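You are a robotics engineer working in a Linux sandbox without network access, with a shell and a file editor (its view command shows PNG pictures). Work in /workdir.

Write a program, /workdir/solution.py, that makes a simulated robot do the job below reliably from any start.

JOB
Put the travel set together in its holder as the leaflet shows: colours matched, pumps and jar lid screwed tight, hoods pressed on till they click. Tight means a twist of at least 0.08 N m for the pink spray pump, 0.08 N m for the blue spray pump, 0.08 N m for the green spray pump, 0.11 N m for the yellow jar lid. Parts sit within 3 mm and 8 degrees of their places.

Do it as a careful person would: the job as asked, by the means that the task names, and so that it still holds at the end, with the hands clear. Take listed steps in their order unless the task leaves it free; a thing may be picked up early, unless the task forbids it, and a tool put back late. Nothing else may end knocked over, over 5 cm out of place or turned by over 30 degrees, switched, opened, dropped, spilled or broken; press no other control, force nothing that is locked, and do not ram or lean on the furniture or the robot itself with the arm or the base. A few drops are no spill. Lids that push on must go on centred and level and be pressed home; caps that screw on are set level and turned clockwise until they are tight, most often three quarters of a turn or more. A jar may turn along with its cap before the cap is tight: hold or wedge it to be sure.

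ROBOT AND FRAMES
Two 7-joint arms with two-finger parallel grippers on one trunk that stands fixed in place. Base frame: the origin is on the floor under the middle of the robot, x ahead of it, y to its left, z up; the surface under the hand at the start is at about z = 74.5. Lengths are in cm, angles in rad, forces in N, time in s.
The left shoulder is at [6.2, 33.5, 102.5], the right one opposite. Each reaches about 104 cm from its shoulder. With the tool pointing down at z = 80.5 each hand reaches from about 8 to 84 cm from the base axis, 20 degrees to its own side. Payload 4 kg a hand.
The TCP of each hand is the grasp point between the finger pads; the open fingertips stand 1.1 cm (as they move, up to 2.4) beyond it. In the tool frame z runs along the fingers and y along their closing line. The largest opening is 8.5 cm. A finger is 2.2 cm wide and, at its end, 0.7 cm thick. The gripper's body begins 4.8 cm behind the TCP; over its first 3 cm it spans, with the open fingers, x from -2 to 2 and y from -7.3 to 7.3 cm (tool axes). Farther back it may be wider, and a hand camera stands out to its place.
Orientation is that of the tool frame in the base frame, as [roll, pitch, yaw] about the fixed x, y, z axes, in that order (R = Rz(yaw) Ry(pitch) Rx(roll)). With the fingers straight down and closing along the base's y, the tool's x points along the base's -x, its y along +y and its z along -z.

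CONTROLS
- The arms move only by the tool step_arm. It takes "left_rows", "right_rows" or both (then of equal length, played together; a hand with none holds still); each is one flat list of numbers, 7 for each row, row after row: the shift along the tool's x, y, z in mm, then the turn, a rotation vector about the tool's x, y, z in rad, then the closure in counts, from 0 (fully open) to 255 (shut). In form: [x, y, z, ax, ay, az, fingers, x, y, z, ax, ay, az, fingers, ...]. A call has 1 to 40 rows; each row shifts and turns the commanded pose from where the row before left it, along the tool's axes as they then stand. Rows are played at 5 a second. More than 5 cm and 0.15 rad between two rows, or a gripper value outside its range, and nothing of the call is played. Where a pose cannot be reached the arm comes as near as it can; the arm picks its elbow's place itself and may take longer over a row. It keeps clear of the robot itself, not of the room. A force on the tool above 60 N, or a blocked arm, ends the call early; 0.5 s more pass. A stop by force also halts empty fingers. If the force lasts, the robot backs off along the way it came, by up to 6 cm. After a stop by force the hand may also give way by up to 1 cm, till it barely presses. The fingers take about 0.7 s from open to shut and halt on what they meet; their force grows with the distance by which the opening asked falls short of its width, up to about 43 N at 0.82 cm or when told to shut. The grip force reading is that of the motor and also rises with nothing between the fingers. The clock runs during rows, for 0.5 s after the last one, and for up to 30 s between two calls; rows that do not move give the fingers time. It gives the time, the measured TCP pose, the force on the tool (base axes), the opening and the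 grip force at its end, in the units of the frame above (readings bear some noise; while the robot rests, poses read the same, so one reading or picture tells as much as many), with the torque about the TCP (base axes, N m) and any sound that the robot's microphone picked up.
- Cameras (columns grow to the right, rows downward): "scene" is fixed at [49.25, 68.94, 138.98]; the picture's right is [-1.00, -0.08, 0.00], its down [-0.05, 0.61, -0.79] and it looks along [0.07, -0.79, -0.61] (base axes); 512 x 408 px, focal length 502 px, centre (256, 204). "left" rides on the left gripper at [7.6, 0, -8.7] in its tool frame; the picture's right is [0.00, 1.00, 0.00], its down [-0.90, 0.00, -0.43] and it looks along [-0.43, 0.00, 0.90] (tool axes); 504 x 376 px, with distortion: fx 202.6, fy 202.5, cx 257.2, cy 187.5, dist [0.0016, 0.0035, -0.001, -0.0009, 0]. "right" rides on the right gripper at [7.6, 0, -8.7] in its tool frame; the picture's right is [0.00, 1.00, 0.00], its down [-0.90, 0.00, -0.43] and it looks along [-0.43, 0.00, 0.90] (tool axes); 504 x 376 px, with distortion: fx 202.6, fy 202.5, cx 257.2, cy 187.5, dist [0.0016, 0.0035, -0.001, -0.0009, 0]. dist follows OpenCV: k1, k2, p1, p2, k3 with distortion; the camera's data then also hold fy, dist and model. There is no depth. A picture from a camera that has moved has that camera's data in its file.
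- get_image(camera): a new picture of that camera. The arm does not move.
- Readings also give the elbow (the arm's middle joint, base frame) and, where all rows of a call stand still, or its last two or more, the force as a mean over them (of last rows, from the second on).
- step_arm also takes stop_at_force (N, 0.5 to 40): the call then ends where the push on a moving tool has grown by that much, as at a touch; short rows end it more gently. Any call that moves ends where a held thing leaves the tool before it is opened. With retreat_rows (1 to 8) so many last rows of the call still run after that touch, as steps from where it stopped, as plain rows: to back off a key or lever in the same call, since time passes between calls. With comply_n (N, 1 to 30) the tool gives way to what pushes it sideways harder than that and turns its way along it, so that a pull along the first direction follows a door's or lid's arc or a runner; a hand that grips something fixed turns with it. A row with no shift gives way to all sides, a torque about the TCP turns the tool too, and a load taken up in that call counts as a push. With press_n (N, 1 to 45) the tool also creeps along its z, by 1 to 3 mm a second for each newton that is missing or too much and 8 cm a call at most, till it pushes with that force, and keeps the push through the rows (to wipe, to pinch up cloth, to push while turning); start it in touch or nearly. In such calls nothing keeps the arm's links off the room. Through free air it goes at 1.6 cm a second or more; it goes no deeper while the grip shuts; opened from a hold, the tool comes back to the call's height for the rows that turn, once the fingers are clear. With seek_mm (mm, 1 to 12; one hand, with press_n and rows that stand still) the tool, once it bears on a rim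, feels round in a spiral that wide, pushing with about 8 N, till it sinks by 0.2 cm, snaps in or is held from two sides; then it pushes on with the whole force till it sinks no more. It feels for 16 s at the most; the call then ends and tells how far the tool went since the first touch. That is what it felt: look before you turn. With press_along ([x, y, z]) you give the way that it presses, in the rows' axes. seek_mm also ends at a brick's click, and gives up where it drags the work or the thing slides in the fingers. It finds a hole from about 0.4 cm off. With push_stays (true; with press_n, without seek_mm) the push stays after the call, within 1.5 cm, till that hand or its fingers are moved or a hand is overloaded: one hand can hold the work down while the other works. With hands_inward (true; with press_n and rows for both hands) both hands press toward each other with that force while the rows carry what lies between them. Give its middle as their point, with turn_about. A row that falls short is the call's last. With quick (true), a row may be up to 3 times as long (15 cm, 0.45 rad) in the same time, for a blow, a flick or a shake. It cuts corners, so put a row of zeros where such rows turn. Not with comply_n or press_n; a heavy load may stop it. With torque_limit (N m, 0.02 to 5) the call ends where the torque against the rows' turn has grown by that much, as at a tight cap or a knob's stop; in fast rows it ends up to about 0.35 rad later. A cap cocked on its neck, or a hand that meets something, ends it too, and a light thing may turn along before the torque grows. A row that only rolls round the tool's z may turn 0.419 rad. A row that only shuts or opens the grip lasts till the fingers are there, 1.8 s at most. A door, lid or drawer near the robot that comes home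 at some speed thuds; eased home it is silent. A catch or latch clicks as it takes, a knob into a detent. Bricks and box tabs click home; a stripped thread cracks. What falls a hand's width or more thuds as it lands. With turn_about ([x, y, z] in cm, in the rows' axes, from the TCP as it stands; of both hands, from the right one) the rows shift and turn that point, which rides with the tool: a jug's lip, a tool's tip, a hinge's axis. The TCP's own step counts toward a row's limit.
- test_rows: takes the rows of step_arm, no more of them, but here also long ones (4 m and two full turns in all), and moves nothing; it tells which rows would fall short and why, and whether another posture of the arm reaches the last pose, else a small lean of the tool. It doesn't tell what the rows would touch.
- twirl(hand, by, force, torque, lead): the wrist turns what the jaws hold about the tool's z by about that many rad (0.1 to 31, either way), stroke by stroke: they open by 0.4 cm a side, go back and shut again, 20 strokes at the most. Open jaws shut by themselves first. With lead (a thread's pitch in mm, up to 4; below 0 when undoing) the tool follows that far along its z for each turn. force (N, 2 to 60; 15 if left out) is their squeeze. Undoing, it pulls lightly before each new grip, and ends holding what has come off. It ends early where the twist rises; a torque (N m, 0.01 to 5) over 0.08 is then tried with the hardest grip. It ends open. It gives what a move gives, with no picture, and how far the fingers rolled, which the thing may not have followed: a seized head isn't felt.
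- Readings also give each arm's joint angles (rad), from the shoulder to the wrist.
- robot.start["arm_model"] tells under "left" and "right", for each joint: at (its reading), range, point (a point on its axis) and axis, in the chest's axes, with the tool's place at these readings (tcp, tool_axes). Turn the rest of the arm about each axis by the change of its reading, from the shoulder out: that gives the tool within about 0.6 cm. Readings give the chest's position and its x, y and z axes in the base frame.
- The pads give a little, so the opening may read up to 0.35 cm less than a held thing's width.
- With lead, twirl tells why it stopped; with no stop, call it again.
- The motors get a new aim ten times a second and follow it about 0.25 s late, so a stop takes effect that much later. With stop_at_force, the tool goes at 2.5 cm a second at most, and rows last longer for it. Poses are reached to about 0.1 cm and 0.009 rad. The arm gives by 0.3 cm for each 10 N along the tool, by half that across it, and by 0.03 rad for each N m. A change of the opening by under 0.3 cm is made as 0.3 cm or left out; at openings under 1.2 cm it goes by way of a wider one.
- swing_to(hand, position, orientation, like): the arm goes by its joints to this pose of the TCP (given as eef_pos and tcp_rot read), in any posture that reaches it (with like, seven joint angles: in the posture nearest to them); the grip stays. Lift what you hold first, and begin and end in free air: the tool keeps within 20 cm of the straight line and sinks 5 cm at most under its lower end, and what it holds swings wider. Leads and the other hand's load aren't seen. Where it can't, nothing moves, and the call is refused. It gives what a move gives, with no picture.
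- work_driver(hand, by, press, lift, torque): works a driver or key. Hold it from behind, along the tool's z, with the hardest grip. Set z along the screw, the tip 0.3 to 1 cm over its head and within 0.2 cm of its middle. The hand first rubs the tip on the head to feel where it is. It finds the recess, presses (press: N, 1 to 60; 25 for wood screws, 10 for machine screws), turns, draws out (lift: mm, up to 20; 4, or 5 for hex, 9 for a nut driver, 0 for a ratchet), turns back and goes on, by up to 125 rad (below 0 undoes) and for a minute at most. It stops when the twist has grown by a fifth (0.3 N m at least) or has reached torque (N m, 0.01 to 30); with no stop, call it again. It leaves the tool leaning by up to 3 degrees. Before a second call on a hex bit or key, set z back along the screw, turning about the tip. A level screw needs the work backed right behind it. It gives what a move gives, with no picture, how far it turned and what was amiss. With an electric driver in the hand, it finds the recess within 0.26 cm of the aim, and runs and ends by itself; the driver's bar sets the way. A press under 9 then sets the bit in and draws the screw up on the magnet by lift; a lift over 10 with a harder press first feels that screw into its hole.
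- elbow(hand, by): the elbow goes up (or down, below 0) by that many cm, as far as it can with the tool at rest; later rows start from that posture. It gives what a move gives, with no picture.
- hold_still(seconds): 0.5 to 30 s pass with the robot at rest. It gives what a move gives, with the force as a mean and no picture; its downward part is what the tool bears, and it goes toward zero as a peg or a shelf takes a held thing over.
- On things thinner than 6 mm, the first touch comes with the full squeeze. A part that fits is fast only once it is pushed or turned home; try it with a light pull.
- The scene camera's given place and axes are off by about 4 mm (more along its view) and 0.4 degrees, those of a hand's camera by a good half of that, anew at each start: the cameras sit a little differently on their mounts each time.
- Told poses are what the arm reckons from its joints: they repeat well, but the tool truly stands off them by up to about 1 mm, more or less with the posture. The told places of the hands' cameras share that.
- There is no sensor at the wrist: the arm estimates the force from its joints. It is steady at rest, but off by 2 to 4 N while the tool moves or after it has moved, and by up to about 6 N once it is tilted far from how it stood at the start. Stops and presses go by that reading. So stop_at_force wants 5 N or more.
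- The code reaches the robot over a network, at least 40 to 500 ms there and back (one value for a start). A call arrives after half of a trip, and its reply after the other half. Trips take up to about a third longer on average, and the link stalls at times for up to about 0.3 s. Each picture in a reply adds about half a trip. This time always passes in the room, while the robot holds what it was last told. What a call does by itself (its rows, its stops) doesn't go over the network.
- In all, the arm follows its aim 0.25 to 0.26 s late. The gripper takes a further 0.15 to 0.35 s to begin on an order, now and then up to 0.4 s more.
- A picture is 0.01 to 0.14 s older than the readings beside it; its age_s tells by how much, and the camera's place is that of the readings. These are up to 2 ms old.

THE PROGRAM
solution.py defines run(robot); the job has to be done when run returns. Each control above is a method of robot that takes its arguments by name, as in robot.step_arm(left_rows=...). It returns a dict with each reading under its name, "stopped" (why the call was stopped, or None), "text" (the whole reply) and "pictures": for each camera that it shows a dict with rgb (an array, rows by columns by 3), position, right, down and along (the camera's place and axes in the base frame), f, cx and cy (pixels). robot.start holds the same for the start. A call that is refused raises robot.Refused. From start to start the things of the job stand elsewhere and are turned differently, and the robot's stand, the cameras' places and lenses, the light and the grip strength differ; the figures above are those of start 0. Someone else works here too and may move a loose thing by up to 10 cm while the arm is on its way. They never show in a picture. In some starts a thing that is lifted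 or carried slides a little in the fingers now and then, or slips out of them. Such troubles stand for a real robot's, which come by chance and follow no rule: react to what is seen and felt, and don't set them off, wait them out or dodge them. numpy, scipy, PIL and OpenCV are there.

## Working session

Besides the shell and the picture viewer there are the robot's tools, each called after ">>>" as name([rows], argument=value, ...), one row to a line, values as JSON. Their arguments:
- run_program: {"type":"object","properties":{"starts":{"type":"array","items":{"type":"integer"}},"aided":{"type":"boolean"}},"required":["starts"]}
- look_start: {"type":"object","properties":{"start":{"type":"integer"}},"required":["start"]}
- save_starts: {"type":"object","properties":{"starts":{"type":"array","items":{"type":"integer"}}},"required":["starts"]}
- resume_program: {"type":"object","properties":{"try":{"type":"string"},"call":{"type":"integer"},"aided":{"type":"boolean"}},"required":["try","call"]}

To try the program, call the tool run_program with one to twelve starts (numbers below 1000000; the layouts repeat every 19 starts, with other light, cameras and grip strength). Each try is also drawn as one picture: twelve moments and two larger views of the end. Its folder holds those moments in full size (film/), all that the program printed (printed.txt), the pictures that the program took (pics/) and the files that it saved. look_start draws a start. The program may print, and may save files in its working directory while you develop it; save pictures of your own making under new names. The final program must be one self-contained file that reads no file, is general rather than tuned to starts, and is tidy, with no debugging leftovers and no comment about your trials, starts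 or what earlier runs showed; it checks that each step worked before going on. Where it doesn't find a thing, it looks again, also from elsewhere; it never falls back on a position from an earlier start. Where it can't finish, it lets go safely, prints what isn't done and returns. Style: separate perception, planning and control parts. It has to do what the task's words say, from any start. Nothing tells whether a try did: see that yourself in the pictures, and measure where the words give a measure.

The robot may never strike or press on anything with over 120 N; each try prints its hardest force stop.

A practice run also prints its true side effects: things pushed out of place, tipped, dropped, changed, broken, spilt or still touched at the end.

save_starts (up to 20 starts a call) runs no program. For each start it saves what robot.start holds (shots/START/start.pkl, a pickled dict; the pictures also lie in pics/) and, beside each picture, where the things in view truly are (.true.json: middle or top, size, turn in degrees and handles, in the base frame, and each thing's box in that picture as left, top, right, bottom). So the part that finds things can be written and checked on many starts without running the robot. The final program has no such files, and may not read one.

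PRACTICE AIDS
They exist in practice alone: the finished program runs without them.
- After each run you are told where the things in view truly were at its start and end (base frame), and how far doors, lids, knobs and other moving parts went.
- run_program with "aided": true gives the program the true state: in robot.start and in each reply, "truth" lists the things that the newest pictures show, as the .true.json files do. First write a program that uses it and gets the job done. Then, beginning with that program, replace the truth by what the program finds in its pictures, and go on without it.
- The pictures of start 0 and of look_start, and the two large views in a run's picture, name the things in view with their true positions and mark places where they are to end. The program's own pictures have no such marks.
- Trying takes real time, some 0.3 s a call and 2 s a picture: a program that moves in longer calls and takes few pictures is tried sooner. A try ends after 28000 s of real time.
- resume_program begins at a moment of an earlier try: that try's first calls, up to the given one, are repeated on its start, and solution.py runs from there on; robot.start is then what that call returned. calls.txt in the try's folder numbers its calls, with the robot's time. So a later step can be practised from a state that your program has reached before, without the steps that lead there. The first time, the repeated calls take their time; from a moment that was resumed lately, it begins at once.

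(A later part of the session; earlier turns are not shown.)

```bash
cd /workdir; cat src/c3_scene.py
```

```text
# ======================================================================== perception: the scene

TABLE_HEIGHT = 74.5
GRID_STEP = 0.5
GRID = np.stack(np.meshgrid(np.arange(12, 85, GRID_STEP), np.arange(-75, 75, GRID_STEP), indexing="ij"), -1)
LEAFLET_LEAN, LEAFLET_WIDTH, LEAFLET_LENGTH = np.radians(36), 42.0, 33.0
TOWEL_HEIGHT = 6.5

LEVEL_TURNS = np.array([rot(Z * a) for a in spread(np.pi, 0.07)])
RESTING_TURNS = np.array([rot(Z * a) @ rot(Y * tip) for a in spread(np.pi, 0.2)
                          for tip in (0, 0, 1.2, np.pi / 2, np.pi / 2, 1.95, np.pi)])


@dataclass(eq=False)
class Thing:
    """Something on the table. Its pose is None while it is not known where it is."""

    name: str
    kind: str
    paint: int
    model: Model
    pose: Pose = None
    last_seen: np.ndarray = None
    seat: "Thing" = None
    in_seat: Pose = None
    fastened: bool = False

    @property
    def is_part(self):
        return self.kind not in ("holder", "board")

    @property
    def is_square(self):
        return self.kind in ("bottle", "jar")

    @property
    def centre(self):
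        return self.pose.apply(self.model.anchor)

    @property
    def in_holder(self):
        return self.seat.in_holder @ self.in_seat if self.seat else Pose()

    def flipped(self, pose):
        """The pose with the two ends of the coloured portion exchanged."""
        turn = rot(X * np.pi)
        return pose @ Pose(turn, self.model.anchor - turn @ self.model.anchor)


def make_things():
    things = [Thing("holder", "holder", BLUE, Model(holder_shape())),
              Thing("pump rack", "board", WOOD, Model(rack_shape(), 1.0)),
              Thing("bottle board", "board", WOOD, Model(board_shape(), 1.0))]
    things[0].model.anchor = np.array([POCKETS[BLUE], -2.8, HOLDER_TOP])
    kinds = [("bottle", bottle_shape, (PINK, BLUE, GREEN)), ("jar", jar_shape, (YELLOW,)),
             ("pump", pump_shape, (PINK, BLUE, GREEN)), ("hood", hood_shape, (PINK, BLUE, GREEN)),
             ("lid", lid_shape, (YELLOW,))]
    return things + [Thing(f"{COLOUR_NAMES[paint]} {kind}", kind, paint, Model(shape(paint)))
                     for kind, shape, paints in kinds for paint in paints]


def plan_votes(views, maps, height):
    """The mean of per-view maps over a level plane, where the views see it."""
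    points = np.dstack([GRID, np.full(GRID.shape[:2], height)])
    total, count = 0.0, 0.7
    for view, values in zip(views, maps):
        pixels = view.project(points)
        total = total + sample(values.astype(np.float32), pixels)
        count = count + (view.paints_at(pixels) != NOTHING)
    return total / count


def feature_points(views):
    """Points in space whose looks match between two views."""
    sift, matcher, points = cv2.SIFT_create(800), cv2.BFMatcher(), [np.empty((0, 3))]
    found = [(view,) + sift.detectAndCompute(view.rgb, (view.paints != NOTHING).view(np.uint8))
             for view in views]
    for (a, a_keys, a_looks), (b, b_keys, b_looks) in itertools.combinations(found, 2):
        if min(len(a_keys), len(b_keys)) < 2:
            continue
        pairs = [(a_keys[m.queryIdx].pt, b_keys[m.trainIdx].pt)
                 for m, second in matcher.knnMatch(a_looks, b_looks, k=2) if m.distance < 0.9 * second.distance]
        pairs = np.reshape(pairs, (-1, 2, 2))
        first, second, base = a.rays(pairs[:, 0]), b.rays(pairs[:, 1]), b.pose.p - a.pose.p
        across = np.cross(first, second)
        ranges = (np.cross(base, second) * across).sum(1) / np.maximum((across ** 2).sum(1), 1e-9)
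        good = (np.abs(unit(across) @ base) < 0.4) & (np.linalg.norm(across, axis=1) > 0.15) & (ranges > 8)
        points.append((a.pose.p + ranges[:, None] * first)[good])
    return np.vstack(points)


def find_leaflet(views, table):
    """The leaning card behind the things, as a (shape, pose) pair, or None."""
    points = feature_points(views)
    points = points[(points[:, 2] > table + 3) & (points[:, 2] < table + 28) & (points[:, 0] > 50)]
    best, chosen = 0.0, np.zeros(len(points), bool)
    for yaw in spread(1.1, 0.01) if len(points) else ():
        feet = points @ heading(yaw) - (points[:, 2] - table) * np.tan(LEAFLET_LEAN)
        close = np.abs(feet[:, None] - feet) < 0.5
        if close.sum(1).max() > chosen.sum():
            best, chosen = yaw, close[close.sum(1).argmax()]
    if chosen.sum() < 12:
        return None
    turn = rot(Z * best) @ rot(Y * LEAFLET_LEAN)
    depth, side, _ = ((points[chosen] - table * Z) @ turn).T
    first, last = np.percentile(side, (2, 98))
    width = max(last - first, 2 * LEAFLET_WIDTH - (last - first))
    card = Shape([box((0, 3), about((first + last) / 2, width), (-2, LEAFLET_LENGTH), WHITE)])
    return card, Pose(turn, table * Z + heading(best) * np.median(depth) / np.cos(LEAFLET_LEAN))


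def find_towel(views, table):
    """Columns that fill the space in which all views see the towel's colour, or None."""
    maps, heights, filled = [view.paints == TEAL for view in views], 0, True
    for level in np.arange(0.5, TOWEL_HEIGHT):
        filled = filled & (plan_votes(views, maps, table + level) > 0.5)
        heights = heights + filled
    heights = cv2.resize(heights.astype(np.float32), None, fx=0.2, fy=0.2, interpolation=cv2.INTER_AREA)
    columns = [drum(1.5, (0, heights[i, j]), TEAL, *(GRID[0, 0] + GRID_STEP * (5 * np.array([i, j]) + 2)))
               for i, j in np.argwhere(heights > 1)]
    return (Shape(columns), Pose(p=table * Z)) if columns else None


class Scene:
    """What is known of the things on the table, kept up to date from the hands' views."""

    FOUND = 0.85

    def __init__(self):
        self.things = make_things()
        self.holder, self.parts = self.things[0], [thing for thing in self.things if thing.is_part]
        self.table = TABLE_HEIGHT
        self.leaflet = self.towel = None
        self.random = np.random.default_rng(0)

    @property
    def seated(self):
        return [part for part in self.parts if part.seat]

    def part(self, kind, paint):
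        return next(thing for thing in self.things if (thing.kind, thing.paint) == (kind, paint))

    def bodies(self, *without):
        known = [(t.model.shape, t.pose) for t in self.things if t.pose is not None and t not in without]
        return known + ([self.leaflet] if self.leaflet else [])

    def ground_at(self, point):
        """The height of the table or of the board at this place."""
        for thing in self.things:
            if thing.kind == "board" and thing.pose is not None:
                if np.all(np.abs(thing.pose.local(point)[:2]) < thing.model.shape.high[:2]):
                    return self.table + BOARD_TOP
        return self.table

    def put(self, thing, pose):
        """Records a thing's pose (None: unknown). What is seated on it goes along."""
        thing.pose = pose
        if pose is not None:
            thing.last_seen = thing.centre
        for rider in self.things:
            if rider.seat is thing:
                self.put(rider, pose and pose @ rider.in_seat)

    def seat(self, part, pose):
        """Records that a part sits on its base at this pose."""
        part.seat = self.base_of(part)
        part.in_seat = part.seat.pose.inverse() @ pose
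        self.put(part, pose)

    def unseat(self, part, pose):
        """Records that a part is loose, and so all that was on it."""
        self.put(part, pose)
        part.seat, part.fastened = None, False
        for rider in self.seated:
            if rider.seat is part:
                self.unseat(rider, rider.pose)

    def base_of(self, part):
        kind = FITS[part.kind].base
        return self.holder if kind == "holder" else self.part(kind, part.paint)

    def goal(self, part):
        """The pose in which a part comes to rest when it is set on its base."""
        base, fit = self.base_of(part), FITS[part.kind]
        foot = base.pose.apply(X * POCKETS[part.paint]) if base is self.holder else base.pose.p
        return Pose(self.holder.pose.R, foot + Z * fit.set_at)

    def views_of(self, point, views, most=6):
        showing = [view for view in views if view.sees(point)]
        return sorted(showing, key=lambda view: -view.scale_at(point))[:most]

    def rate(self, thing, pose, views):
        """How well the views bear out a pose: about 1.5 for a right one, under 1 for a wrong one."""
        coloured, plain, _ = edge_support(thing.model, pose, views, self.bodies(thing))
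        return coloured + plain

    def seeds(self, thing, views):
        """Places where the views show the thing's colour and nothing known accounts for it."""
        cues, peaks = [(thing.paint, (1.3, 2.2, 3.2, 5.5, 6.3), 0.4)], []
        if thing.kind == "jar":
            cues.append((HOLE, (4.3, 5.1), 0.8))
        elif not thing.is_part:
            cues = [(WOOD, (BOARD_TOP,), 5.0) if thing.kind == "board" else (BLUE, (HOLDER_TOP,), 0.4)]
        for paint, heights, blur in cues if views else ():
            maps = [self.unexplained(view, paint, thing) for view in views]
            votes = np.array([cv2.GaussianBlur(plan_votes(views, maps, self.table + height), (0, 0), blur / GRID_STEP)
                              for height in heights])
            best = votes.max(0)
            tops = np.argwhere((best >= cv2.dilate(best, np.ones((9, 9)))) & (best > 0.1))
            for i, j in sorted(tops, key=lambda top: -best[tuple(top)])[:5]:
                height = heights[votes[:, i, j].argmax()] - 1.8 * (paint == HOLE)
                peaks.append(np.append(GRID[i, j], self.table + height))
        return peaks

    def unexplained(self, view, paint, thing):
        if paint == HOLE:
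            marked = (view.hollows(thing.model.opening * view.scale_at(view.pose.p * (1, 1, 0) + self.table * Z)) > 0)
            marked &= view.paints != NOTHING
        else:
            marked = view.paints == paint
        pixels = np.argwhere(marked)[:, ::-1]
        bodies = [body for body in self.bodies(thing) if paint in body[0].paint and body is not self.leaflet]
        for shift in ((0, 0), (2, 0), (-2, 0), (0, 2), (0, -2)) if bodies else ():
            taken = cast(bodies, view.pose.p, view.rays(pixels + shift))[1] == paint
            marked[pixels[taken, 1], pixels[taken, 0]] = False
            pixels = pixels[~taken]
        if self.leaflet:
            depths = cast([self.leaflet], view.pose.p, view.rays(pixels))[0]
            on_card = view.pose.p[2] + np.minimum(depths, 999) * view.rays(pixels)[:, 2] > self.table + 2
            marked[pixels[on_card, 1], pixels[on_card, 0]] = False
        return marked

    def search(self, thing, views, near):
        """The best (rating, pose) of a thing near a place."""
        model, others, views = thing.model, self.bodies(thing), self.views_of(near, views)
        if not views:
            return 0.0, None
        evidence = Evidence(model, views, others, near, model.shape.radius + 3, self.table)
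        if thing.is_part:
            poses = climb(evidence, RESTING_TURNS, near, 1.2, 0.35, self.random)
        else:
            near = np.append(near[:2], self.table + model.anchor[2])
            poses = climb(evidence, LEVEL_TURNS, near, (X + Y) * model.step * 3, Z * 0.1, self.random)
        distinct = []
        for pose in poses:
            column = 2 if thing.is_part else 0
            if len(distinct) < 3 and all(p.R[:, column] @ pose.R[:, column] < 0.94 for p in distinct):
                distinct.append(pose)
        if thing.is_square:
            distinct.append(thing.flipped(distinct[0]))
        results = [self.polish(thing, pose, views) for pose in distinct]
        areas = evidence(np.array([pose.R for _, pose in results]), np.array([pose.p for _, pose in results]))
        shares = np.clip(areas / model.visible_area, -1, 1.2)
        return max(((rating + 0.5 * (share - 0.8), pose) for (rating, pose), share in zip(results, shares)),
                   key=lambda result: result[0])

    def polish(self, thing, pose, views):
        """Refines a pose; a thing that seems to rest squarely on its ground is taken to do so."""
        model, others = thing.model, self.bodies(thing)
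        pose = refine(model, pose, views, others, FREE if thing.is_part else FLAT)
        rating, settled = self.rate(thing, pose, views), self.settled(thing, pose)
        if settled is not None:
            settled = refine(model, settled, views, others, FLAT, reaches=(3, 2.5, 2))
            settled_rating = self.rate(thing, settled, views)
            if settled_rating > rating - 0.12:
                return max(rating, settled_rating), settled
        return rating, pose

    def settled(self, thing, pose):
        """The nearest pose that lies or stands squarely on the ground, if one is near."""
        if not thing.is_part:
            return None
        anchor, shape = thing.model.anchor, thing.model.shape
        up = pose.R[2]
        if thing.is_square or abs(up[2]) > 0.7:
            level = np.sign(up) * (np.abs(up) == np.abs(up).max())
        else:
            level = unit(up * (1, 1, 0))
        turn, centre = pose.R @ turn_onto(level, up), pose.apply(anchor)
        below = {1: anchor[2] - shape.low[2], -1: shape.high[2] - anchor[2], 0: shape.high[0]}[round(level[2])]
        height = self.ground_at(centre) + below
        if angle_between(level, up) > 0.25 or abs(centre[2] - height) > 0.35:
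            return None
        return Pose(turn, np.append(centre[:2], height) - turn @ anchor)

    def find(self, things, views):
        """Looks for lost things in the views. Of rivals for one spot the best rated gets it."""
        for paint in dict.fromkeys(thing.paint for thing in things):
            lost = [thing for thing in things if thing.paint == paint and thing.pose is None and not thing.seat]
            options = [(*self.search(thing, views, seed), thing, seed)
                       for thing in lost for seed in self.seeds(thing, views)]
            while options:
                rating, pose, thing, _ = max(options, key=lambda option: option[0])
                if rating < self.FOUND - 0.25 * (thing.kind == "board"):
                    if rating > 0.4 and thing.last_seen is None:
                        thing.last_seen = pose.apply(thing.model.anchor)
                    break
                self.put(thing, pose)
                reach = thing.model.shape.radius + 3
                options = [(*self.search(other, views, seed), other, seed)
                           if np.linalg.norm(seed - thing.centre) < reach else (score, found, other, seed)
                           for score, found, other, seed in options if other is not thing]

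    def find_holder(self, views):
        """Finds the empty holder. The cameras are tuned on each candidate before it is judged."""
        options = [self.search(self.holder, views, seed) for seed in self.seeds(self.holder, views)]
        for _, pose in sorted((option for option in options if option[1]), key=lambda option: -option[0])[:2]:
            self.put(self.holder, pose)
            self.calibrate(views)
            if self.rate(self.holder, self.holder.pose, self.views_of(self.holder.centre, views)) > self.FOUND:
                return
            self.put(self.holder, None)
            for view in views:
                view.camera.correction = Pose()

    def calibrate(self, views):
        """Corrects the cameras' told poses so that their views of the holder agree."""
        cameras = list(dict.fromkeys(view.camera for view in views))
        self.put(self.holder, refine(self.holder.model, self.holder.pose, views, self.bodies(self.holder), FLAT,
                                     calibrate=cameras, reaches=(6, 5, 4, 3, 3, 2.5, 2, 2)))

    def find_fixtures(self, views):
        """Looks for the leaflet, the towel and the boards, as far as they are not known."""
        self.leaflet = self.leaflet or find_leaflet(views, self.table)
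        self.towel = self.towel or find_towel(views, self.table)
        self.find([thing for thing in self.things if thing.kind == "board"], views)

    def assume_leaflet(self):
        """Puts a wide card close behind all things, in case the leaflet was not made out."""
        foot = max(thing.last_seen[0] for thing in self.things if thing.last_seen is not None) + 8
        self.leaflet = self.leaflet or (Shape([box((0, 3), about(0, 120), (-2, LEAFLET_LENGTH), WHITE)]),
                                        Pose(rot(Y * LEAFLET_LEAN), (foot, 0, self.table)))

    def review(self, views):
        """Checks the loose parts that close views show, and looks in them for the lost ones."""
        for part in self.parts:
            if part.pose is None or part.seat:
                continue
            close = [view for view in self.views_of(part.centre, views) if view.scale_at(part.centre) > 5.5]
            expected, share = presence(part.model, part.pose, close, self.bodies(part))
            if len(close) > 1 and expected > 150:
                rating, pose = self.polish(part, part.pose, close) if share > 0.4 else (0.0, None)
                self.put(part, pose if rating > self.FOUND else None)
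        self.find(self.parts, views)

    def pinpoint(self, part, views):
        """Fits a loose part afresh in views taken around it. Tells whether it is there."""
        near = part.centre
        rating, pose = max(self.polish(part, part.pose, views), self.search(part, views, near),
                           key=lambda result: result[0])
        self.put(part, None)
        for rival in self.parts:
            if rival.paint == part.paint and not rival.seat and rival is not part:
                rival_rating, rival_pose = self.search(rival, views, near)
                if rival_rating > max(rating + 0.1, self.FOUND) and (
                        pose is None or np.linalg.norm(rival_pose.apply(rival.model.anchor) - near) < 1.2):
                    self.put(rival, rival_pose)
                    return False
        if rating > self.FOUND:
            self.put(part, self.open_end_down(part, pose, views) if part.kind in ("hood", "lid") else pose)
        return part.pose is not None

    def open_end_down(self, cap, pose, views):
        """Of a cap's two poses with the same outline, the one whose open end is the dark one."""
        pose = pose if pose.axis[2] > 0 else cap.flipped(pose)
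        bottom, top = (end_brightness(cap.model, pose, views, self.bodies(cap), end) for end in (False, True))
        limit = 0.62 if pose.axis[2] > 0.7 else 0.45
        return cap.flipped(pose) if (limit if top is None else top) < (bottom or limit) else pose

    def whole_set(self):
        """The holder and all that is seated in it as one thing."""
        solids = self.holder.model.shape.solids + [
            (is_round, centre + part.in_holder.p, half, paint) for part in self.seated
            for (is_round, centre, half, paint), thin in zip(part.model.shape.solids, part.model.shape.thin) if not thin]
        whole = Thing("set", "holder", BLUE, Model(Shape(solids)))
        whole.model.anchor = self.holder.model.anchor
        return whole

    def track_set(self, views):
        """Follows the holder with all that is in it, also when it was moved."""
        whole, pose, options = self.whole_set(), self.holder.pose, [(self.FOUND, None)]
        self.put(self.holder, None)
        if pose is not None and views:
            rating, pose = self.polish(whole, pose, views)
            if rating > self.FOUND and presence(whole.model, pose, views, self.bodies())[1] > 0.7:
                return self.put(self.holder, pose)
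            options += [(rating, pose), self.search(whole, views, self.holder.last_seen)]
        options += [self.search(whole, views, seed) for seed in self.seeds(whole, views)]
        self.put(self.holder, max(options, key=lambda option: option[0])[1])

    def in_place(self, part, pose):
        """Whether a part at this pose sits on its base, fastened or not."""
        base, fit = self.base_of(part), FITS[part.kind]
        if base.pose is None or base.is_part and not base.fastened:
            return False
        offset = pose.p - self.goal(part).p
        return (np.hypot(*offset[:2]) < 0.4 and fit.home_at - fit.set_at - 0.3 < offset[2] < 0.35
                and angle_between(pose.axis, Z) < 0.13)

    def check_seated(self, focus, views):
        """Checks the seated parts: closely the one that the views were taken for, the others for being there."""
        for part in self.seated:
            if part.seat is None:
                continue
            fit, others = FITS[part.kind], self.bodies(part)
            pose = refine(part.model, part.pose, views, others, SEATED)
            expected, share = presence(part.model, pose, views, others)
            if expected > (100 if part is focus else 300) and share < 0.35:
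                self.unseat(part, None)
            elif part is focus and not self.in_place(part, pose):
                self.unseat(part, pose)
            elif part is focus:
                home = self.goal(part).p[2] + fit.home_at - fit.set_at
                part.fastened &= part.is_square or pose.p[2] < home + 0.3
                place = np.append(pose.apply(part.model.anchor)[:2], home if part.fastened else pose.p[2])
                self.seat(part, Pose(rot(Z * pose.yaw), place))

    def drift(self, thing, views):
        """The small motion that takes a part or the set to where one hand now sees it; None if it is gone."""
        model = self.whole_set().model if thing is self.holder else thing.model
        others = self.bodies(thing, *(self.seated if thing is self.holder else ()))
        pose = refine(model, thing.pose, views, others, NEARBY, reaches=(5, 4, 3, 2.5, 2))
        expected, share = presence(model, pose, views[-1:], others)
        if expected < 40:
            return Pose()
        if share > 0.6 and np.linalg.norm(pose.apply(model.anchor) - thing.centre) < 0.5:
            return pose @ thing.pose.inverse()
        return None

    def slid_pose(self, part, held, view, earlier_tool):
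        """Where a part has slid to between the fingers, as the hand's own camera shows it; None if it has not.

        One view tells little about distance and tilt. So the part is sought the way that its weight has pulled
        it since an earlier pose of the tool, and is taken to have swung only if nothing else fits.
        """
        model, views, near = part.model, [view.from_tool()], held.apply(part.model.anchor)

        def rated(pose, doubt, way):
            pose = refine(model, pose, views, [], doubt, np.column_stack([np.cross(Y, way), Y, way]), reaches=(3, 2.5, 2))
            coloured, plain, _ = edge_support(model, pose, views, [])
            share = presence(model, pose, views, [])[1]
            return coloured + plain + 2 * share - 0.4 * np.linalg.norm(pose.apply(model.anchor) - near), coloured, pose

        ray = unit((near - views[0].pose.p) * (1, 0, 1))
        across, downs = np.cross(Y, ray), [unit(-tool.R[2] * (1, 0, 1)) for tool in (earlier_tool, view.tool)]
        shifts = [(across, by) for by in sorted(np.linspace(-1.2, 1.2, 9), key=abs)]
        shifts += itertools.product(downs[:1 + (angle_between(*downs) > 0.3)], np.arange(0.3, 1.6, 0.3))
        options = [rated(held.shifted(way * by), SLIDING, way) for way, by in shifts]
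        rating, coloured, pose = max(options, key=lambda option: option[0] + 0.1 * (option is options[0]))
        if rating < 2.6:
            turns = np.array([rot(Y * angle) @ held.R for angle in spread(1.6, 0.03)])
            evidence = Evidence(model, views, [], near, model.shape.radius + 3)
            found = climb(evidence, turns, near, 0.6 * across, 0.15 * Y, self.random)
            swung = [rated(pose, SWINGING, ray) for pose in found[:40:10]]
            swung = [option for option in swung if held.gap_to(option[2])[1] > 0.3]
            rating, coloured, pose = max([(rating + 0.4, coloured, pose)] + swung, key=lambda option: option[0])
        slid = np.linalg.norm((pose.apply(model.anchor) - near)[::2]) > 0.2 or held.gap_to(pose)[1] > 0.3
        return pose if slid and coloured > 0.35 else None
```

```bash
cd /workdir; cat src/d2_space.py src/d3_grasp.py; cat dev/trace.py dev/rp.py dev/tw.py
```

```text
# ======================================================================== planning: free space

CRUISE = 13.5
CAMERA_MOUNT = np.array([7.6, 0.0, -8.7])
HAND_OUTLINE = np.vstack([hand_shape(gap).skin(5.0) for gap in (0.0, 8.5)])


@functools.lru_cache(maxsize=None)
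def hand_points(*gaps):
    """Points all over the hand at each of these openings, in the tool frame."""
    return np.unique(np.vstack([hand_shape(gap).skin(0.4) for gap in gaps]).round(2), axis=0)


class Terrain:
    """The heights of all that stands on the table, widened by several margins.

    A hand that is above them can come straight down to its pose and go straight up again. The towel
    may be brushed, and so counts only for the wider margins; a cap's own base only for the narrowest.
    """

    STEP, CORNER, SIZE = 0.15, np.array([10.0, -75.0]), np.array([640, 1000])
    MARGINS = np.array([0.15, 0.3, 0.5, 0.8, 1.3])
    PENALTIES = np.array([np.inf, 5.0, 2.0, 0.8, 0.3])

    def __init__(self, scene, part):
        base = part if part.is_square else scene.base_of(part)
        firm = self.heights(scene.table, scene.bodies(part))
        soft = self.heights(scene.table, scene.bodies(part, base) + ([scene.towel] if scene.towel else []))
        self.levels = np.dstack([self.widened(soft if i else firm, margin) for i, margin in enumerate(self.MARGINS)])

    def cells(self, points):
        return np.clip(np.rint((points[..., :2] - self.CORNER) / self.STEP), 0, self.SIZE - 1).astype(int)

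    def heights(self, table, bodies):
        heights = np.full(self.SIZE, table, np.float32)
        for shape, pose in bodies:
            for piece in (Shape([solid]) for solid, flat in zip(shape.solids, shape.flat) if not flat):
                corners = self.cells(pose.apply(list(itertools.product(*zip(piece.low, piece.high)))))
                cells = pixel_grid(corners.min(0), np.ptp(corners, axis=0) + 1)
                spots = np.column_stack([self.CORNER + cells * self.STEP, np.full(len(cells), table)])
                eye = spots.mean(0) + 1e4 * Z
                rays = unit(spots - eye)
                tops = eye[2] + piece.cast(pose.local(eye), rays @ pose.R)[0] * rays[:, 2]
                heights[tuple(cells.T)] = np.maximum(heights[tuple(cells.T)], tops)
        return heights

    def widened(self, heights, margin):
        span = np.arange(-int(margin / self.STEP + 0.3), int(margin / self.STEP + 0.3) + 1) * self.STEP
        return cv2.dilate(heights, (np.hypot(span, span[:, None]) < margin + 0.07).astype(np.uint8))

    def penalty(self, tool, points):
        """A cost for how near the hand comes to things; only the fingertips may come close from above."""
        spots = tool.apply(points)
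        room = 0.1 + np.clip((1 - points[:, 2:]) / 4, 0, 1) * self.MARGINS
        return self.PENALTIES[(spots[:, 2:] - room < self.levels[tuple(self.cells(spots).T)]).any(0)].sum()

    def around(self, point, radius):
        """The heights in a square around a point."""
        low, high = self.cells(point - radius), self.cells(point + radius) + 1
        return self.levels[low[0]:high[0], low[1]:high[1], 1]


def outline_with(part, held):
    """The outermost points of the hand and of a part in it."""
    return np.vstack([HAND_OUTLINE, held.apply(part.model.outline)])


def cruising(scene, tool, outline=HAND_OUTLINE):
    """The pose raised till the outline is above all things and clear of the leaflet."""
    spots = tool.apply(outline)
    rise = max(scene.table + CRUISE - spots[:, 2].min(), 0.0)
    while scene.leaflet and scene.leaflet[0].distance(scene.leaflet[1].local(spots + Z * rise)).min() < 2.0:
        rise += 1.0
    return tool.shifted(Z * rise)


def routes(scene, kinematics, joints, start, goal, outline):
    """Paths between two cruising poses, rolling the tool either way round; the likelier one first."""
    swing = rotvec(turn_onto(start.axis, goal.axis))
    roll, final = rotvec((rot(swing) @ start.R).T @ goal.R)[2], kinematics.solve(goal)[0]
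    expected = roll if final is None else kinematics.roll_between(joints, final)
    spans = [kinematics.span(start), kinematics.span(goal)]
    for total in sorted(roll + 2 * np.pi * np.arange(-1, 2), key=lambda total: abs(total - expected))[:2]:
        line = (Pose(rot(swing * share) @ start.R, start.p + share * (goal.p - start.p)).rolled(total * share)
                for share in np.linspace(0, 1, 50)[1:-1])
        yield [start] + [cruising(scene, kinematics.drawn_in(cruising(scene, pose, outline), min(spans + [35]),
                                                             max(spans + [68])), outline) for pose in line] + [goal]


def paced(path, stride, swing):
    """A path in even steps of no more than a stride (cm) and a swing (rad), without its start."""
    lengths = [max(np.divide(a.gap_to(b), (stride, swing)).max(), 1e-6) for a, b in zip(path, path[1:])]
    marks = np.concatenate([[0], np.cumsum(lengths)])
    places = np.interp(np.linspace(0, marks[-1], int(marks[-1]) + 2)[1:-1], marks, np.arange(len(marks)))
    return [path[int(place)].toward(path[int(place) + 1], place % 1) for place in places] + [path[-1]]


def parking_pose(side):
    return Pose(pointing_down(np.pi), (41, side * 56, TABLE_HEIGHT + 25))


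def survey_poses(side, offset):
    """Tool poses from which one hand (side 1: left, -1: right) sees its half of the table."""
    stations = [(70, 0, 48, 50), (0, 0, 58, 32), (270, 0, 54, 4), (200, -25, 50, 2),
                (200, 0, 47, 15), (180, -20, 57, 28), (180, 0, 49, 44)]
    return [Pose(pointing_down(side * np.radians(yaw), np.radians(lean)),
                 np.array([x, side * y, TABLE_HEIGHT + 27]) + offset) for yaw, lean, x, y in stations]


def viewpoints(scene, hand, thing, point, count, distance):
    """Tool poses that show a point, where a thing is or belongs, from well spread directions."""
    others, options = scene.bodies(thing), []
    targets = point + 0.8 * np.vstack([circle(1.0, 1.0), Z])
    for yaw, (nearer, lean) in itertools.product(spread(np.pi, 0.26), ((0, 0), (4, 0), (8, 0), (-5, 0.25), (6, -0.25))):
        tool = cruising(scene, Pose(pointing_down(yaw, lean), point + (distance - nearer) * heading(yaw)), hand.outline)
        joints, cost = hand.kinematics.solve(tool)
        if joints is not None:
            rays = targets - tool.apply(CAMERA_MOUNT)
            depths = cast(others, tool.apply(CAMERA_MOUNT), unit(rays))[0]
            hidden = np.mean(depths < np.linalg.norm(rays, axis=1) - 1.0)
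            cost += 4 * hidden + 0.1 * abs(nearer) + 2 * abs(lean) + 0.1 * abs(joints[6] - hand.joints[6])
            options.append((cost + 0.3 * scene.random.random(), yaw, joints[6], tool))
    chosen = []
    while options and len(chosen) < count:
        chosen.append(min(options, key=lambda option: option[0] + sum(
            2.5 * max(2 * np.pi / (count + 0.5) - angle_between(heading(option[1]), heading(other[1])), 0)
            for other in chosen)))
        options = [option for option in options if option[1] != chosen[-1][1]]
    chosen.sort(key=lambda option: option[2])
    if chosen and abs(chosen[0][2] - hand.joints[6]) > abs(chosen[-1][2] - hand.joints[6]):
        chosen.reverse()
    return [option[3] for option in chosen]
# ======================================================================== planning: grasps

MOST_TILT = np.radians(62)
MOST_SLANT = 0.6
RELEASE_MARGIN = 0.9
STAND_OFF = 3.5
NUDGE = 2.4
PROOF_TURN = 0.3


@dataclass(frozen=True, eq=False)
class Grip:
    """A way to hold a part: its pose in the tool frame, its width there, and how poor a hold that is."""

    held: Pose
    width: float
    cost: float = 0.0


@dataclass
class Transfer:
    """A planned move of a part. Without a resting pose it goes to its place in the set."""

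    hand: "Hand"
    grip: Grip
    tool: Pose
    opening: float
    cost: float
    rest: Pose = None


def make_grip(part, section, lean, height, depth, offset=0.0, roll=0.0):
    """The grip on one solid of a part, the fingertips a depth past the axis at a height; None if it is none."""
    shape = part.model.shape
    width, axes = 2 * shape.half[section, 0], pointing_down(roll, lean)
    held = Pose(axes, Z * height + axes @ (offset, 0, depth - fingertip(width))).inverse()
    levels = shape.centre[section, 2] + np.linspace(-1, 1, 30) * shape.half[section, 2]
    across, _, along = held.apply(np.outer(levels, Z)).T
    cover = np.clip(np.minimum(fingertip(width) - along, 1.1 - np.abs(across)) / 0.5, 0, 1)
    contact, (across, _, along) = cover.mean() * np.ptp(levels), held.apply(part.model.outline).T
    if contact < 0.35 or np.any((along < -2.6) & (np.abs(across) < 2.3)):
        return None
    wider = [solid for solid, half in zip(shape.solids, shape.half) if 2 * half[0] > width + 0.01]
    if wider and not part.is_square and Shape(wider).distance(held.local(hand_points(width))).min() < 0.3:
        return None
    return Grip(held, width, 2.5 / min(contact, 1.8) + 0.8 * abs(lean) + 2.5 * (section > 0) + 1.5 * (offset != 0))


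def grips(part, random):
    """Ways to hold a part, best first: regular ones on its main body, and random ones for tight spots."""
    shape = part.model.shape
    found = [make_grip(part, 0, *values) for values in itertools.product(
        np.radians(np.arange(-165, 181, 15)), FITS[part.kind].pinch_heights, (0.25, 0.5, 0.9))]
    for section in random.integers(0, 1 if part.is_square else len(shape.solids), 1500):
        reach = shape.half[section, 2] + 0.5
        found.append(make_grip(
            part, section, random.uniform(-np.pi, np.pi), shape.centre[section, 2] + random.uniform(-reach, reach),
            random.uniform(0.2, 0.9), random.uniform(-0.6, 0.6), 0 if part.is_square else random.uniform(-0.13, 0.13)))
    return sorted(filter(None, found), key=lambda grip: grip.cost)


def rolled_variants(part, pose):
    """The poses in which a part looks the same as in this one; of a round part, one has its y level."""
    if part.is_square:
        return [pose.rolled(angle) for angle in np.arange(4) * np.pi / 2]
    level = np.arctan2(pose.R[2, 1], pose.R[2, 0])
    return [pose.rolled(level + angle) for angle in np.arange(24) * np.pi / 12]


def stood_off(tool):
    """The tool drawn back from a grip, as steeply as the pads can slide along the part."""
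    return tool.shifted(STAND_OFF * unit(Z - tool.R[2, 1] * tool.R[:, 1]))


def centred(part, held, width):
    """A part's pose in the tool frame once the fingers have shut on it and set it straight between them."""
    across = held.R[1] * (1, 1, 0)
    if part.is_square:
        across *= np.abs(across) == np.abs(across).max()
    turn, pinch = held.R @ turn_onto(unit(across), held.R[1]), Z * held.local(Z * fingertip(width))[2]
    return Pose(turn, held.apply(pinch) * (1, 0, 1) - turn @ pinch)


def cheapest(options):
    """Of (cost, ...) tuples the rest of the cheapest one; None if none is feasible."""
    cost, *choice = min(options, key=lambda option: option[0], default=(np.inf,))
    return choice if cost < np.inf else None


class Planner:
    """Plans how the hands take, set down, turn and press one part, with all else as it now stands.

    Costs get some random spread, so that another try after a setback goes another way. Once the part
    is in a hand there is some leeway, as it never lies in the fingers quite as planned.
    """

    def __init__(self, scene, hands, part, spread):
        self.scene, self.hands, self.part, self.fit = scene, hands, part, FITS[part.kind]
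        self.terrain, self.spread, self.known = Terrain(scene, part), spread, {}
        self.leeway = 0.0 if part.pose else 0.2

    def posture(self, hand, tool, outline=HAND_OUTLINE):
        """The cost for the arm of a tool pose that is reached straight from above."""
        across = -hand.kinematics.outward * tool.p[1]
        cost = hand.kinematics.solve(tool)[1] if across < 28 else np.inf
        if cost < np.inf:
            cost += angle_between(tool.axis, -Z) ** 4 + 0.4 * hand.parked + 0.15 * max(across - 14, 0)
            cost += 0.5 * hand.kinematics.solve(cruising(self.scene, tool, outline))[1]
        return cost + self.spread * self.scene.random.random()

    def room(self, grip, pose, margins, overrun):
        """The (cost, pose, opening) for each look-alike of a part's pose at which the hand fits around it."""
        options, in_part = [], grip.held.inverse()
        for variant in rolled_variants(self.part, pose):
            tool, fitting = (variant @ in_part).shifted(-Z * overrun), []
            slant = abs(tool.R[2, 1])
            if tool.axis[2] > -np.cos(MOST_TILT + self.leeway) or slant > MOST_SLANT + self.leeway:
                continue
            for margin in margins:
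                points = hand_points(grip.width, grip.width + margin)
                cost = self.terrain.penalty(tool, points)
                if cost < np.inf and slant > 0.05:
                    cost = max(cost, self.terrain.penalty(stood_off(tool), points))
                if cost == np.inf:
                    break
                fitting.append((cost + 1.0 / margin + 4 * slant + 1.2 * max(-tool.R[2, 0], 0), variant, grip.width + margin))
            options += sorted(fitting, key=lambda option: option[0])[:1]
        return options

    def best_pose(self, hand, grip, pose, seating=False):
        """The best (cost, pose, opening) for a hand to take or leave the part there, or to seat it."""
        if (grip, pose) not in self.known:
            self.known[grip, pose] = (self.room(grip, pose, (RELEASE_MARGIN,), self.fit.overrun - self.leeway)
                                      if seating else self.room(grip, pose, (0.7, 1.2, 1.9), -3 * self.leeway))
        if (hand, grip, pose) not in self.known:
            outline, in_part = outline_with(self.part, grip.held), grip.held.inverse()
            options = [(cost + self.posture(hand, variant @ in_part, outline), variant, opening)
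                       for cost, variant, opening in self.known[grip, pose]]
            self.known[hand, grip, pose] = min([(np.inf, None, None)] + options, key=lambda option: option[0])
        return self.known[hand, grip, pose]

    def transfer(self, grips, start, end, seating, limit):
        """The best way under a cost limit to take the part at one pose and leave it at another, or None."""
        best = None
        for grip, hand in itertools.product(grips, self.hands):
            if grip.cost + 2.0 > limit:
                break
            cost = grip.cost
            for pose, seats in sorted([(start, False), (end, seating)], key=lambda s: (grip, s[0]) not in self.known):
                cost += self.best_pose(hand, grip, pose, seats)[0] if cost < limit else 0
            if cost < limit:
                _, variant, opening = self.best_pose(hand, grip, start)
                best, limit = Transfer(hand, grip, variant @ grip.held.inverse(), opening, cost), cost - 0.7
        return best

    def plan(self):
        """A transfer straight to the part's place or else to a free spot from which there is one."""
        ways, start, goal = grips(self.part, self.scene.random), self.part.pose, self.scene.goal(self.part)
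        direct = self.transfer(ways, start, goal, True, 30)
        if direct and direct.cost < 11 + 3 * self.spread:
            return direct
        for limit, rest in itertools.product((11,) if direct else (11, 20), list(self.resting_poses())):
            first = self.transfer(ways, start, rest, False, direct.cost - 3 if direct else 30)
            if first and self.transfer(ways, rest, goal, True, limit + 3 * self.spread):
                first.rest = rest
                return first
        return direct

    def free_spots(self, count):
        """Level, empty places among the things on the table, those handiest for both arms first."""
        known = np.array([t.last_seen[:2] for t in self.scene.things if t.last_seen is not None], np.float32)
        area, spots = cv2.convexHull(known), []
        for spot in GRID[::4, ::4].reshape(-1, 2):
            inside = cv2.pointPolygonTest(area, tuple(spot), True)
            if inside > -1:
                ground = self.terrain.around(spot, 1.0 + self.part.model.shape.radius)
                crowding = self.terrain.around(spot, 9.0).max() - ground.min()
                cost = 0.1 * np.linalg.norm(spot - (48, 0)) + 0.3 * crowding - 0.3 * min(inside, 5)
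                if np.ptp(ground) < 0.1 and ground.min() < self.scene.table + BOARD_TOP + 0.1:
                    spots.append((cost + self.spread * self.scene.random.random(), np.append(spot, ground.min())))
        chosen = []
        for _, spot in sorted(spots, key=lambda entry: entry[0]):
            if len(chosen) < count and all(np.linalg.norm(spot - other) > 8 for other in chosen):
                chosen.append(spot)
        return chosen

    def resting_poses(self):
        """Poses in which the part stands or lies at a free spot; a lid on its rim leans the right way."""
        tips = {"pump": [np.pi / 2], "lid": [0.0, 1.4]}.get(self.part.kind, [0.0, np.pi / 2])
        for tip, spot in itertools.product(tips, self.free_spots(3)):
            for yaw in (np.pi, -2.4, 2.4, -1.6, 1.6, -0.8, 0.8, 0.0)[:8 if tip else 2]:
                yield self.grounded(rot(Z * yaw) @ rot(Y * tip), spot)

    def hanging_poses(self, pose):
        """Poses in which the part touches down at a free spot without being tipped from this one."""
        for spot, yaw in itertools.product(self.free_spots(3), (0.0, 1.6, -1.6, np.pi)):
            yield self.grounded(rot(Z * yaw) @ pose.R, spot)

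    def grounded(self, turn, spot):
        model = self.part.model
        return Pose(turn, spot - (turn @ model.shape.middle) * (1, 1, 0) - Z * (model.outline @ turn[2]).min())

    def nudge(self):
        """The hand, the pose of shut fingertips on top of the part, and a shift that drags it into the open."""
        spots, options = self.part.pose.apply(self.part.model.outline), []
        top = spots[spots[:, 2] > spots[:, 2].max() - 0.15].mean(0)
        shift = NUDGE * min(circle(1.0, 0.26), key=lambda way: self.terrain.around(top + 3 * way, 4.0).mean())
        for yaw, offset in itertools.product(spread(np.pi, 0.13), np.linspace(-0.9, 0.9, 7)):
            tool = Pose(pointing_down(yaw), top + offset * heading(yaw) + Z * fingertip(0.0))
            cost = sum(self.terrain.penalty(tool.shifted(by), hand_points(0.0)) for by in (0 * shift, shift))
            if cost < np.inf:
                options += [(0.2 * cost + 3 * abs(offset) + self.posture(hand, tool), hand, tool, shift)
                            for hand in self.hands]
        return cheapest(options)

    def upright_tools(self, tip_height, *gaps):
        """For each hand, the (cost, pose, joints) of the tool above the seated part at yaws all round."""
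        place = self.part.pose.p * (1, 1, 0) + Z * (tip_height + fingertip(gaps[0]))
        tools = [Pose(pointing_down(yaw), place) for yaw in -spread(np.pi, np.radians(5))]
        costs = [self.terrain.penalty(tool, hand_points(*gaps)) for tool in tools]
        return {hand: [(cost + self.posture(hand, tool), tool, hand.kinematics.solve(tool)[0])
                       for cost, tool in zip(costs, tools)] for hand in self.hands}

    def stroke(self):
        """The hand, the first pose and the angle of the best clockwise stroke on the seated cap, or None."""
        width, options = self.part.model.shape.width, []
        height = self.part.seat.pose.p[2] + self.fit.home_at + 0.6
        for hand, ring in self.upright_tools(height, width, width + RELEASE_MARGIN).items():
            for first in range(len(ring)):
                worst, tool, joints = ring[first]
                for steps in range(1, 34):
                    cost, _, following = ring[(first + steps) % len(ring)]
                    if max(worst, cost) == np.inf or abs(following[6] - joints[6]) > 0.6:
                        break
                    worst, joints = max(worst, cost), following
                    angle = steps * np.radians(5) - PROOF_TURN
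                    if angle > 0.1:
                        options.append((worst + 2.6 / angle, hand, tool, angle))
        return cheapest(options)

    def pressing(self):
        """The hand and the pose in which shut fingertips rest on top of the seated part, or None."""
        top = self.part.pose.p[2] + self.part.model.shape.high[2]
        options = [(cost + 0.1 * abs(joints[6] - hand.joints[6]), hand, tool)
                   for hand, ring in self.upright_tools(top, 0.0).items() for cost, tool, joints in ring if cost < np.inf]
        return cheapest(options)

# ---- dev-only tracing
import pickle as _pk, time as _tm, traceback as _tb, os as _os
np.set_printoptions(suppress=True, linewidth=220, precision=2)
_J = {}; _LOG = []; _TR = {}
def _clock(): return _J['job'].hands[0].readings.get('clock', 0)
_F = open('trace.txt', 'w')
_print = print
def print(*a): _print(*a, file=_F, flush=True); _print(str(a[0])[:160])
def _say(*a): _print('%6.1f #%d' % (_clock(), _J['n']), *a, file=_F, flush=True)
def _true(t):
    for n, v in _TR.items():
        if n.split()[-1] == t.name.split()[-1] and (not t.is_part or n.split()[0] == t.name.split()[0]): return v
def _err(t, pose):
    v = _true(t)
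    if v is None or pose is None: return ''
    return 'err %s tilt %.0f/%s' % (np.round((pose.apply(t.model.shape.middle) - v['centre']) * 10).astype(int), np.degrees(angle_between(pose.axis, Z)), v.get('tilt'))
def _wrap(cls, name, before=None, after=None):
    f = getattr(cls, name)
    def g(self, *a, **k):
        c = before(self, *a, **k) if before else None
        r = f(self, *a, **k)
        if after: after(self, r, c, *a, **k)
        return r
    setattr(cls, name, g)
_call = Hand.call
class _Spy:
    def __init__(s, robot): s.r = robot; s.start = robot.start; s.Refused = robot.Refused
    def __getattr__(s, name):
        def f(**k):
            _J['n'] += 1
            if 'job' in _J and _clock() > 3200: raise TimeoutError('dev cutoff')
            r = getattr(s.r, name)(**k)
            for t in r.get('truth') or (): _TR[t['name']] = t
            odd = {a[:46]: str(v)[:110] for a, v in r.items() if not a.startswith(('left_', 'right_', 'chest')) and a not in ('text', 'truth', 'pictures', 'clock', 'stopped') and 'joints allow' not in a and v is not None and not (name == 'test_rows' and 'fall short' not in a) and 'as was asked' not in str(v) and 'amount asked' not in str(v)}
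            if odd and name != 'get_image': _say('   ', name, odd)
            if name == 'get_image':
                h = k['camera']; rd = _J['job'].hands[0].readings
                _LOG.append(dict(n=_J['n'], cam=h, truth=r.get('truth'), read={a: v for a, v in rd.items() if a.startswith(h)}, stack=[f.name for f in _tb.extract_stack()[-12:]], state=_state(),
                                 pic={a: v for a, v in r['pictures'][h].items() if a != 'rgb'}))
            return r
        return f
def _pp(P): return None if P is None else (P.R, P.p)
def _state():
    j = _J['job']; S = j.scene
    return dict(things=[(_pp(t.pose), t.last_seen, t.seat is not None, _pp(t.in_seat), t.fastened) for t in S.things], cams=[_pp(h.camera.correction) for h in j.hands],
                fix=[x and (x[0].solids, _pp(x[1])) for x in (S.leaflet, S.towel)], parked=[h.parked for h in j.hands], opening=[h.opening for h in j.hands],
                loads=[h.load and (h.load.name, _pp(h.grip.held), h.grip.width) for h in j.hands])
def _desc(t): return 'tilt %.0f yaw %.0f' % (np.degrees(angle_between(t.axis, -Z)), np.degrees(t.yaw))
_wrap(Job, '__init__', after=lambda s, *a: _J.update(job=s))
_wrap(Job, 'take_stock', after=lambda s, *a: _say('stock', 'leaflet' if s.scene.leaflet[0].width < 100 else 'NO LEAFLET', [t.name for t in s.scene.things if t.pose is None], [(np.degrees(rotvec(h.camera.correction.R)), h.camera.correction.p) for h in s.hands], 'cpu %.0f' % _tm.process_time()))
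_wrap(Job, 'advance', before=lambda s, p, sp: (_say('==', p.name, sp), _J.setdefault('states', {}).update({_J['n']: _state()})))
_wrap(Job, 'locate', after=lambda s, r, c, p: _say('  located', p.centre, p.pose.axis, _err(p, p.pose)))
_wrap(Job, 'inspect_set', after=lambda s, r, c, p: _say('  set', _err(s.scene.holder, s.scene.holder.pose), p.name, 'seated' if p.seat else 'LOOSE', 'fast' if p.fastened else 'UNFAST', _err(p, p.pose)))
_wrap(Planner, 'plan', after=lambda s, t, c: _say('  plan', t and (t.hand.side, round(t.cost, 1), 'w%.1f+%.1f' % (t.grip.width, t.opening - t.grip.width), _desc(t.tool), 'RELAY' if t.rest else '')))
_wrap(Scene, 'drift', after=lambda s, d, c, t, v: _say('    drift', t.name, d and ((d.apply(t.centre) - t.centre) * 10, np.degrees(rotvec(d.R)).round(1)), _err(t, d and d @ t.pose)))
def _inhand(s, r, c, part, held, view, *a):
    m = part.model.shape.middle
    _say('    in hand', r and ('SLID', (r.apply(m) - held.apply(m)) * 10, round(np.degrees(rotvec(r.R @ held.R.T))[1], 1)), 'pred', _err(part, view.tool @ held), 'fit', _err(part, r and view.tool @ r))
_wrap(Scene, 'slid_pose', after=_inhand)
_wrap(Hand, 'touch', after=lambda s, r, c, goal, force, *a, **k: (r or force < 7) and _say('    touch', r, 'left', s.pose.p - goal.p, 'F', s.reading('force')))
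_wrap(Hand, 'twist', after=lambda s, r, c, *a: _say('    twist %.0f' % np.degrees(r[0]), r[1], 'z %.2f' % s.pose.p[2], 'gap', s.gap, 'T', s.reading('torque')[2], 'P' * (a[2] > 0.3)))
_wrap(Hand, 'press', after=lambda s, r, c, f, rows: rows > 3 and _say('    press', f, 'z %.2f' % s.pose.p[2]))
_wrap(Planner, 'nudge', after=lambda s, t, c: _say('  NUDGE', t and (t[0].side, t[1].p, _desc(t[1]), t[2])))
_wrap(Hand, 'swing', before=lambda s, p: _say('    SWING', p.p, _desc(p), s.joints))
_wrap(Handler, 'feel_in', before=lambda s, h, tool, *a: _say('    feel', _desc(tool)))
def _sb(self, *a):
    Exception.__init__(self, *a); _say('  !! setback', *a, [f.name for f in _tb.extract_stack()[-9:-1] if f.name != 'g'])
Setback.__init__ = _sb
_cs = Scene.check_seated
def _check(self, focus, views):
    for part in self.seated:
        o = self.bodies(part); pose = refine(part.model, part.pose, views, o, SEATED); e, sh = presence(part.model, pose, views, o)
        d = pose.p - self.goal(part).p; tl = np.degrees(angle_between(pose.axis, Z))
        if part is focus or sh < 0.55 and e > 100: _say('    seated?', part.name, 'px %.0f share %.2f' % (e, sh), d * 10, 'tilt %.1f' % tl)
    _cs(self, focus, views)
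Scene.check_seated = _check
_run = run
def run(robot):
    _J['n'] = 0
    try: _run(_Spy(robot))
    except TimeoutError: print('DEV CUTOFF')
    except Exception: print(_tb.format_exc()[-1500:])
    _say('cpu %.0f' % _tm.process_time())
    _pk.dump((_LOG, _J.get('states')), open('log.pkl', 'wb'))
"""offline replay of a traced run: R=Run('017_start0'); R.scene(i) state before picture i; R.view(i)"""
import sys,time,pickle,glob; sys.path.insert(0,'/workdir/dev')
from ov import *; from view import sheet, load as loadim
G=build(); globals().update(G)
np.set_printoptions(suppress=True,linewidth=200,precision=2)
def PP(x): return None if x is None else Pose(*x)
class Run:
    def __init__(s,name):
        s.dir='/workdir/runs/'+name; s.L,s.states=pickle.load(open(s.dir+'/log.pkl','rb')); s.cams={h:Camera() for h in('left','right')}
        s.start=int(name.split('start')[1].split('_')[0]); s.cache={}
        s.files=sorted((f for f in glob.glob(s.dir+'/pics/*.png') if not f.split('/')[-1].startswith('000')),key=lambda f:int(f.split('/')[-1].split('_')[0]))
    def idx(s,n): return next(i for i,l in enumerate(s.L) if l['n']>=n)
    def between(s,a,b): return [i for i,l in enumerate(s.L) if a<=l['n']<=b]
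    def scene(s,i,cams=True):
        st=s.L[i]['state']; S=Scene()
        for t,(p,ls,seated,ins,f) in zip(S.things,st['things']):
            t.pose,t.last_seen,t.in_seat,t.fastened=PP(p),ls,PP(ins),f
            if seated: t.seat=S.base_of(t)
        S.leaflet,S.towel=[x and (Shape(list(x[0])),PP(x[1])) for x in st['fix']]
        if cams:
            for h,c in zip(('left','right'),st['cams']): s.cams[h].correction=PP(c)
        return S
    def load(s,i,S):
        l=s.L[i]; x=l['state']['loads'][l['cam']=='right']
        return x and (next(t for t in S.things if t.name==x[0]),PP(x[1]),x[2])
    def view(s,i):
        if i not in s.cache:
            l=s.L[i]; h=l['cam']; r=l['read']; pic=dict(l['pic'],rgb=loadim(s.files[i]))
            s.cache[i]=View(pic,s.cams[h],Pose(Rotation.from_euler('xyz',r[h+'_tcp_rot']).as_matrix(),r[h+'_eef_pos']),r[h+'_finger_gap'])
        return s.cache[i]
    def truth(s,i,t):
        for j in range(i,-1,-1):
            for v in s.L[j]['truth'] or ():
                n=v['name']
                if n.split()[-1]==t.name.split()[-1] and (not t.is_part or n.split()[0]==t.name.split()[0]): return v
    def err(s,i,t,pose):
        v=s.truth(i,t)
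        if pose is None or v is None: return 'None'
        return '%s %.0f/%s'%(np.round((pose.apply(t.model.shape.middle)-v['centre'])*10).astype(int),np.degrees(angle_between(pose.axis,Z)),v.get('tilt'))
import sys,re,glob
for f in sorted(sum((glob.glob('/workdir/runs/%s*/trace.txt'%a) for a in sys.argv[1:]),[])):
    cur=None; seq=[]
    for l in open(f):
        m=re.search(r'== (\w+ \w+)',l)
        if m: cur=m.group(1)
        m=re.search(r'twist (-?\d+) (\w+) z (\S+) gap (\S+) T (\S+)',l)
        if m: seq.append((int(m.group(1)),m.group(2)=='True',m.group(5)))
        if seq and ('seated? '+cur in l or 'setback' in l):
            print(f.split('/')[-2][4:],cur,'sum',sum(s[0] for s in seq),' '.join('%d%s'%(a,'*(%s)'%t if s else '') for a,s,t in seq),l[l.find('['):].strip()[:40]); seq=[]
```

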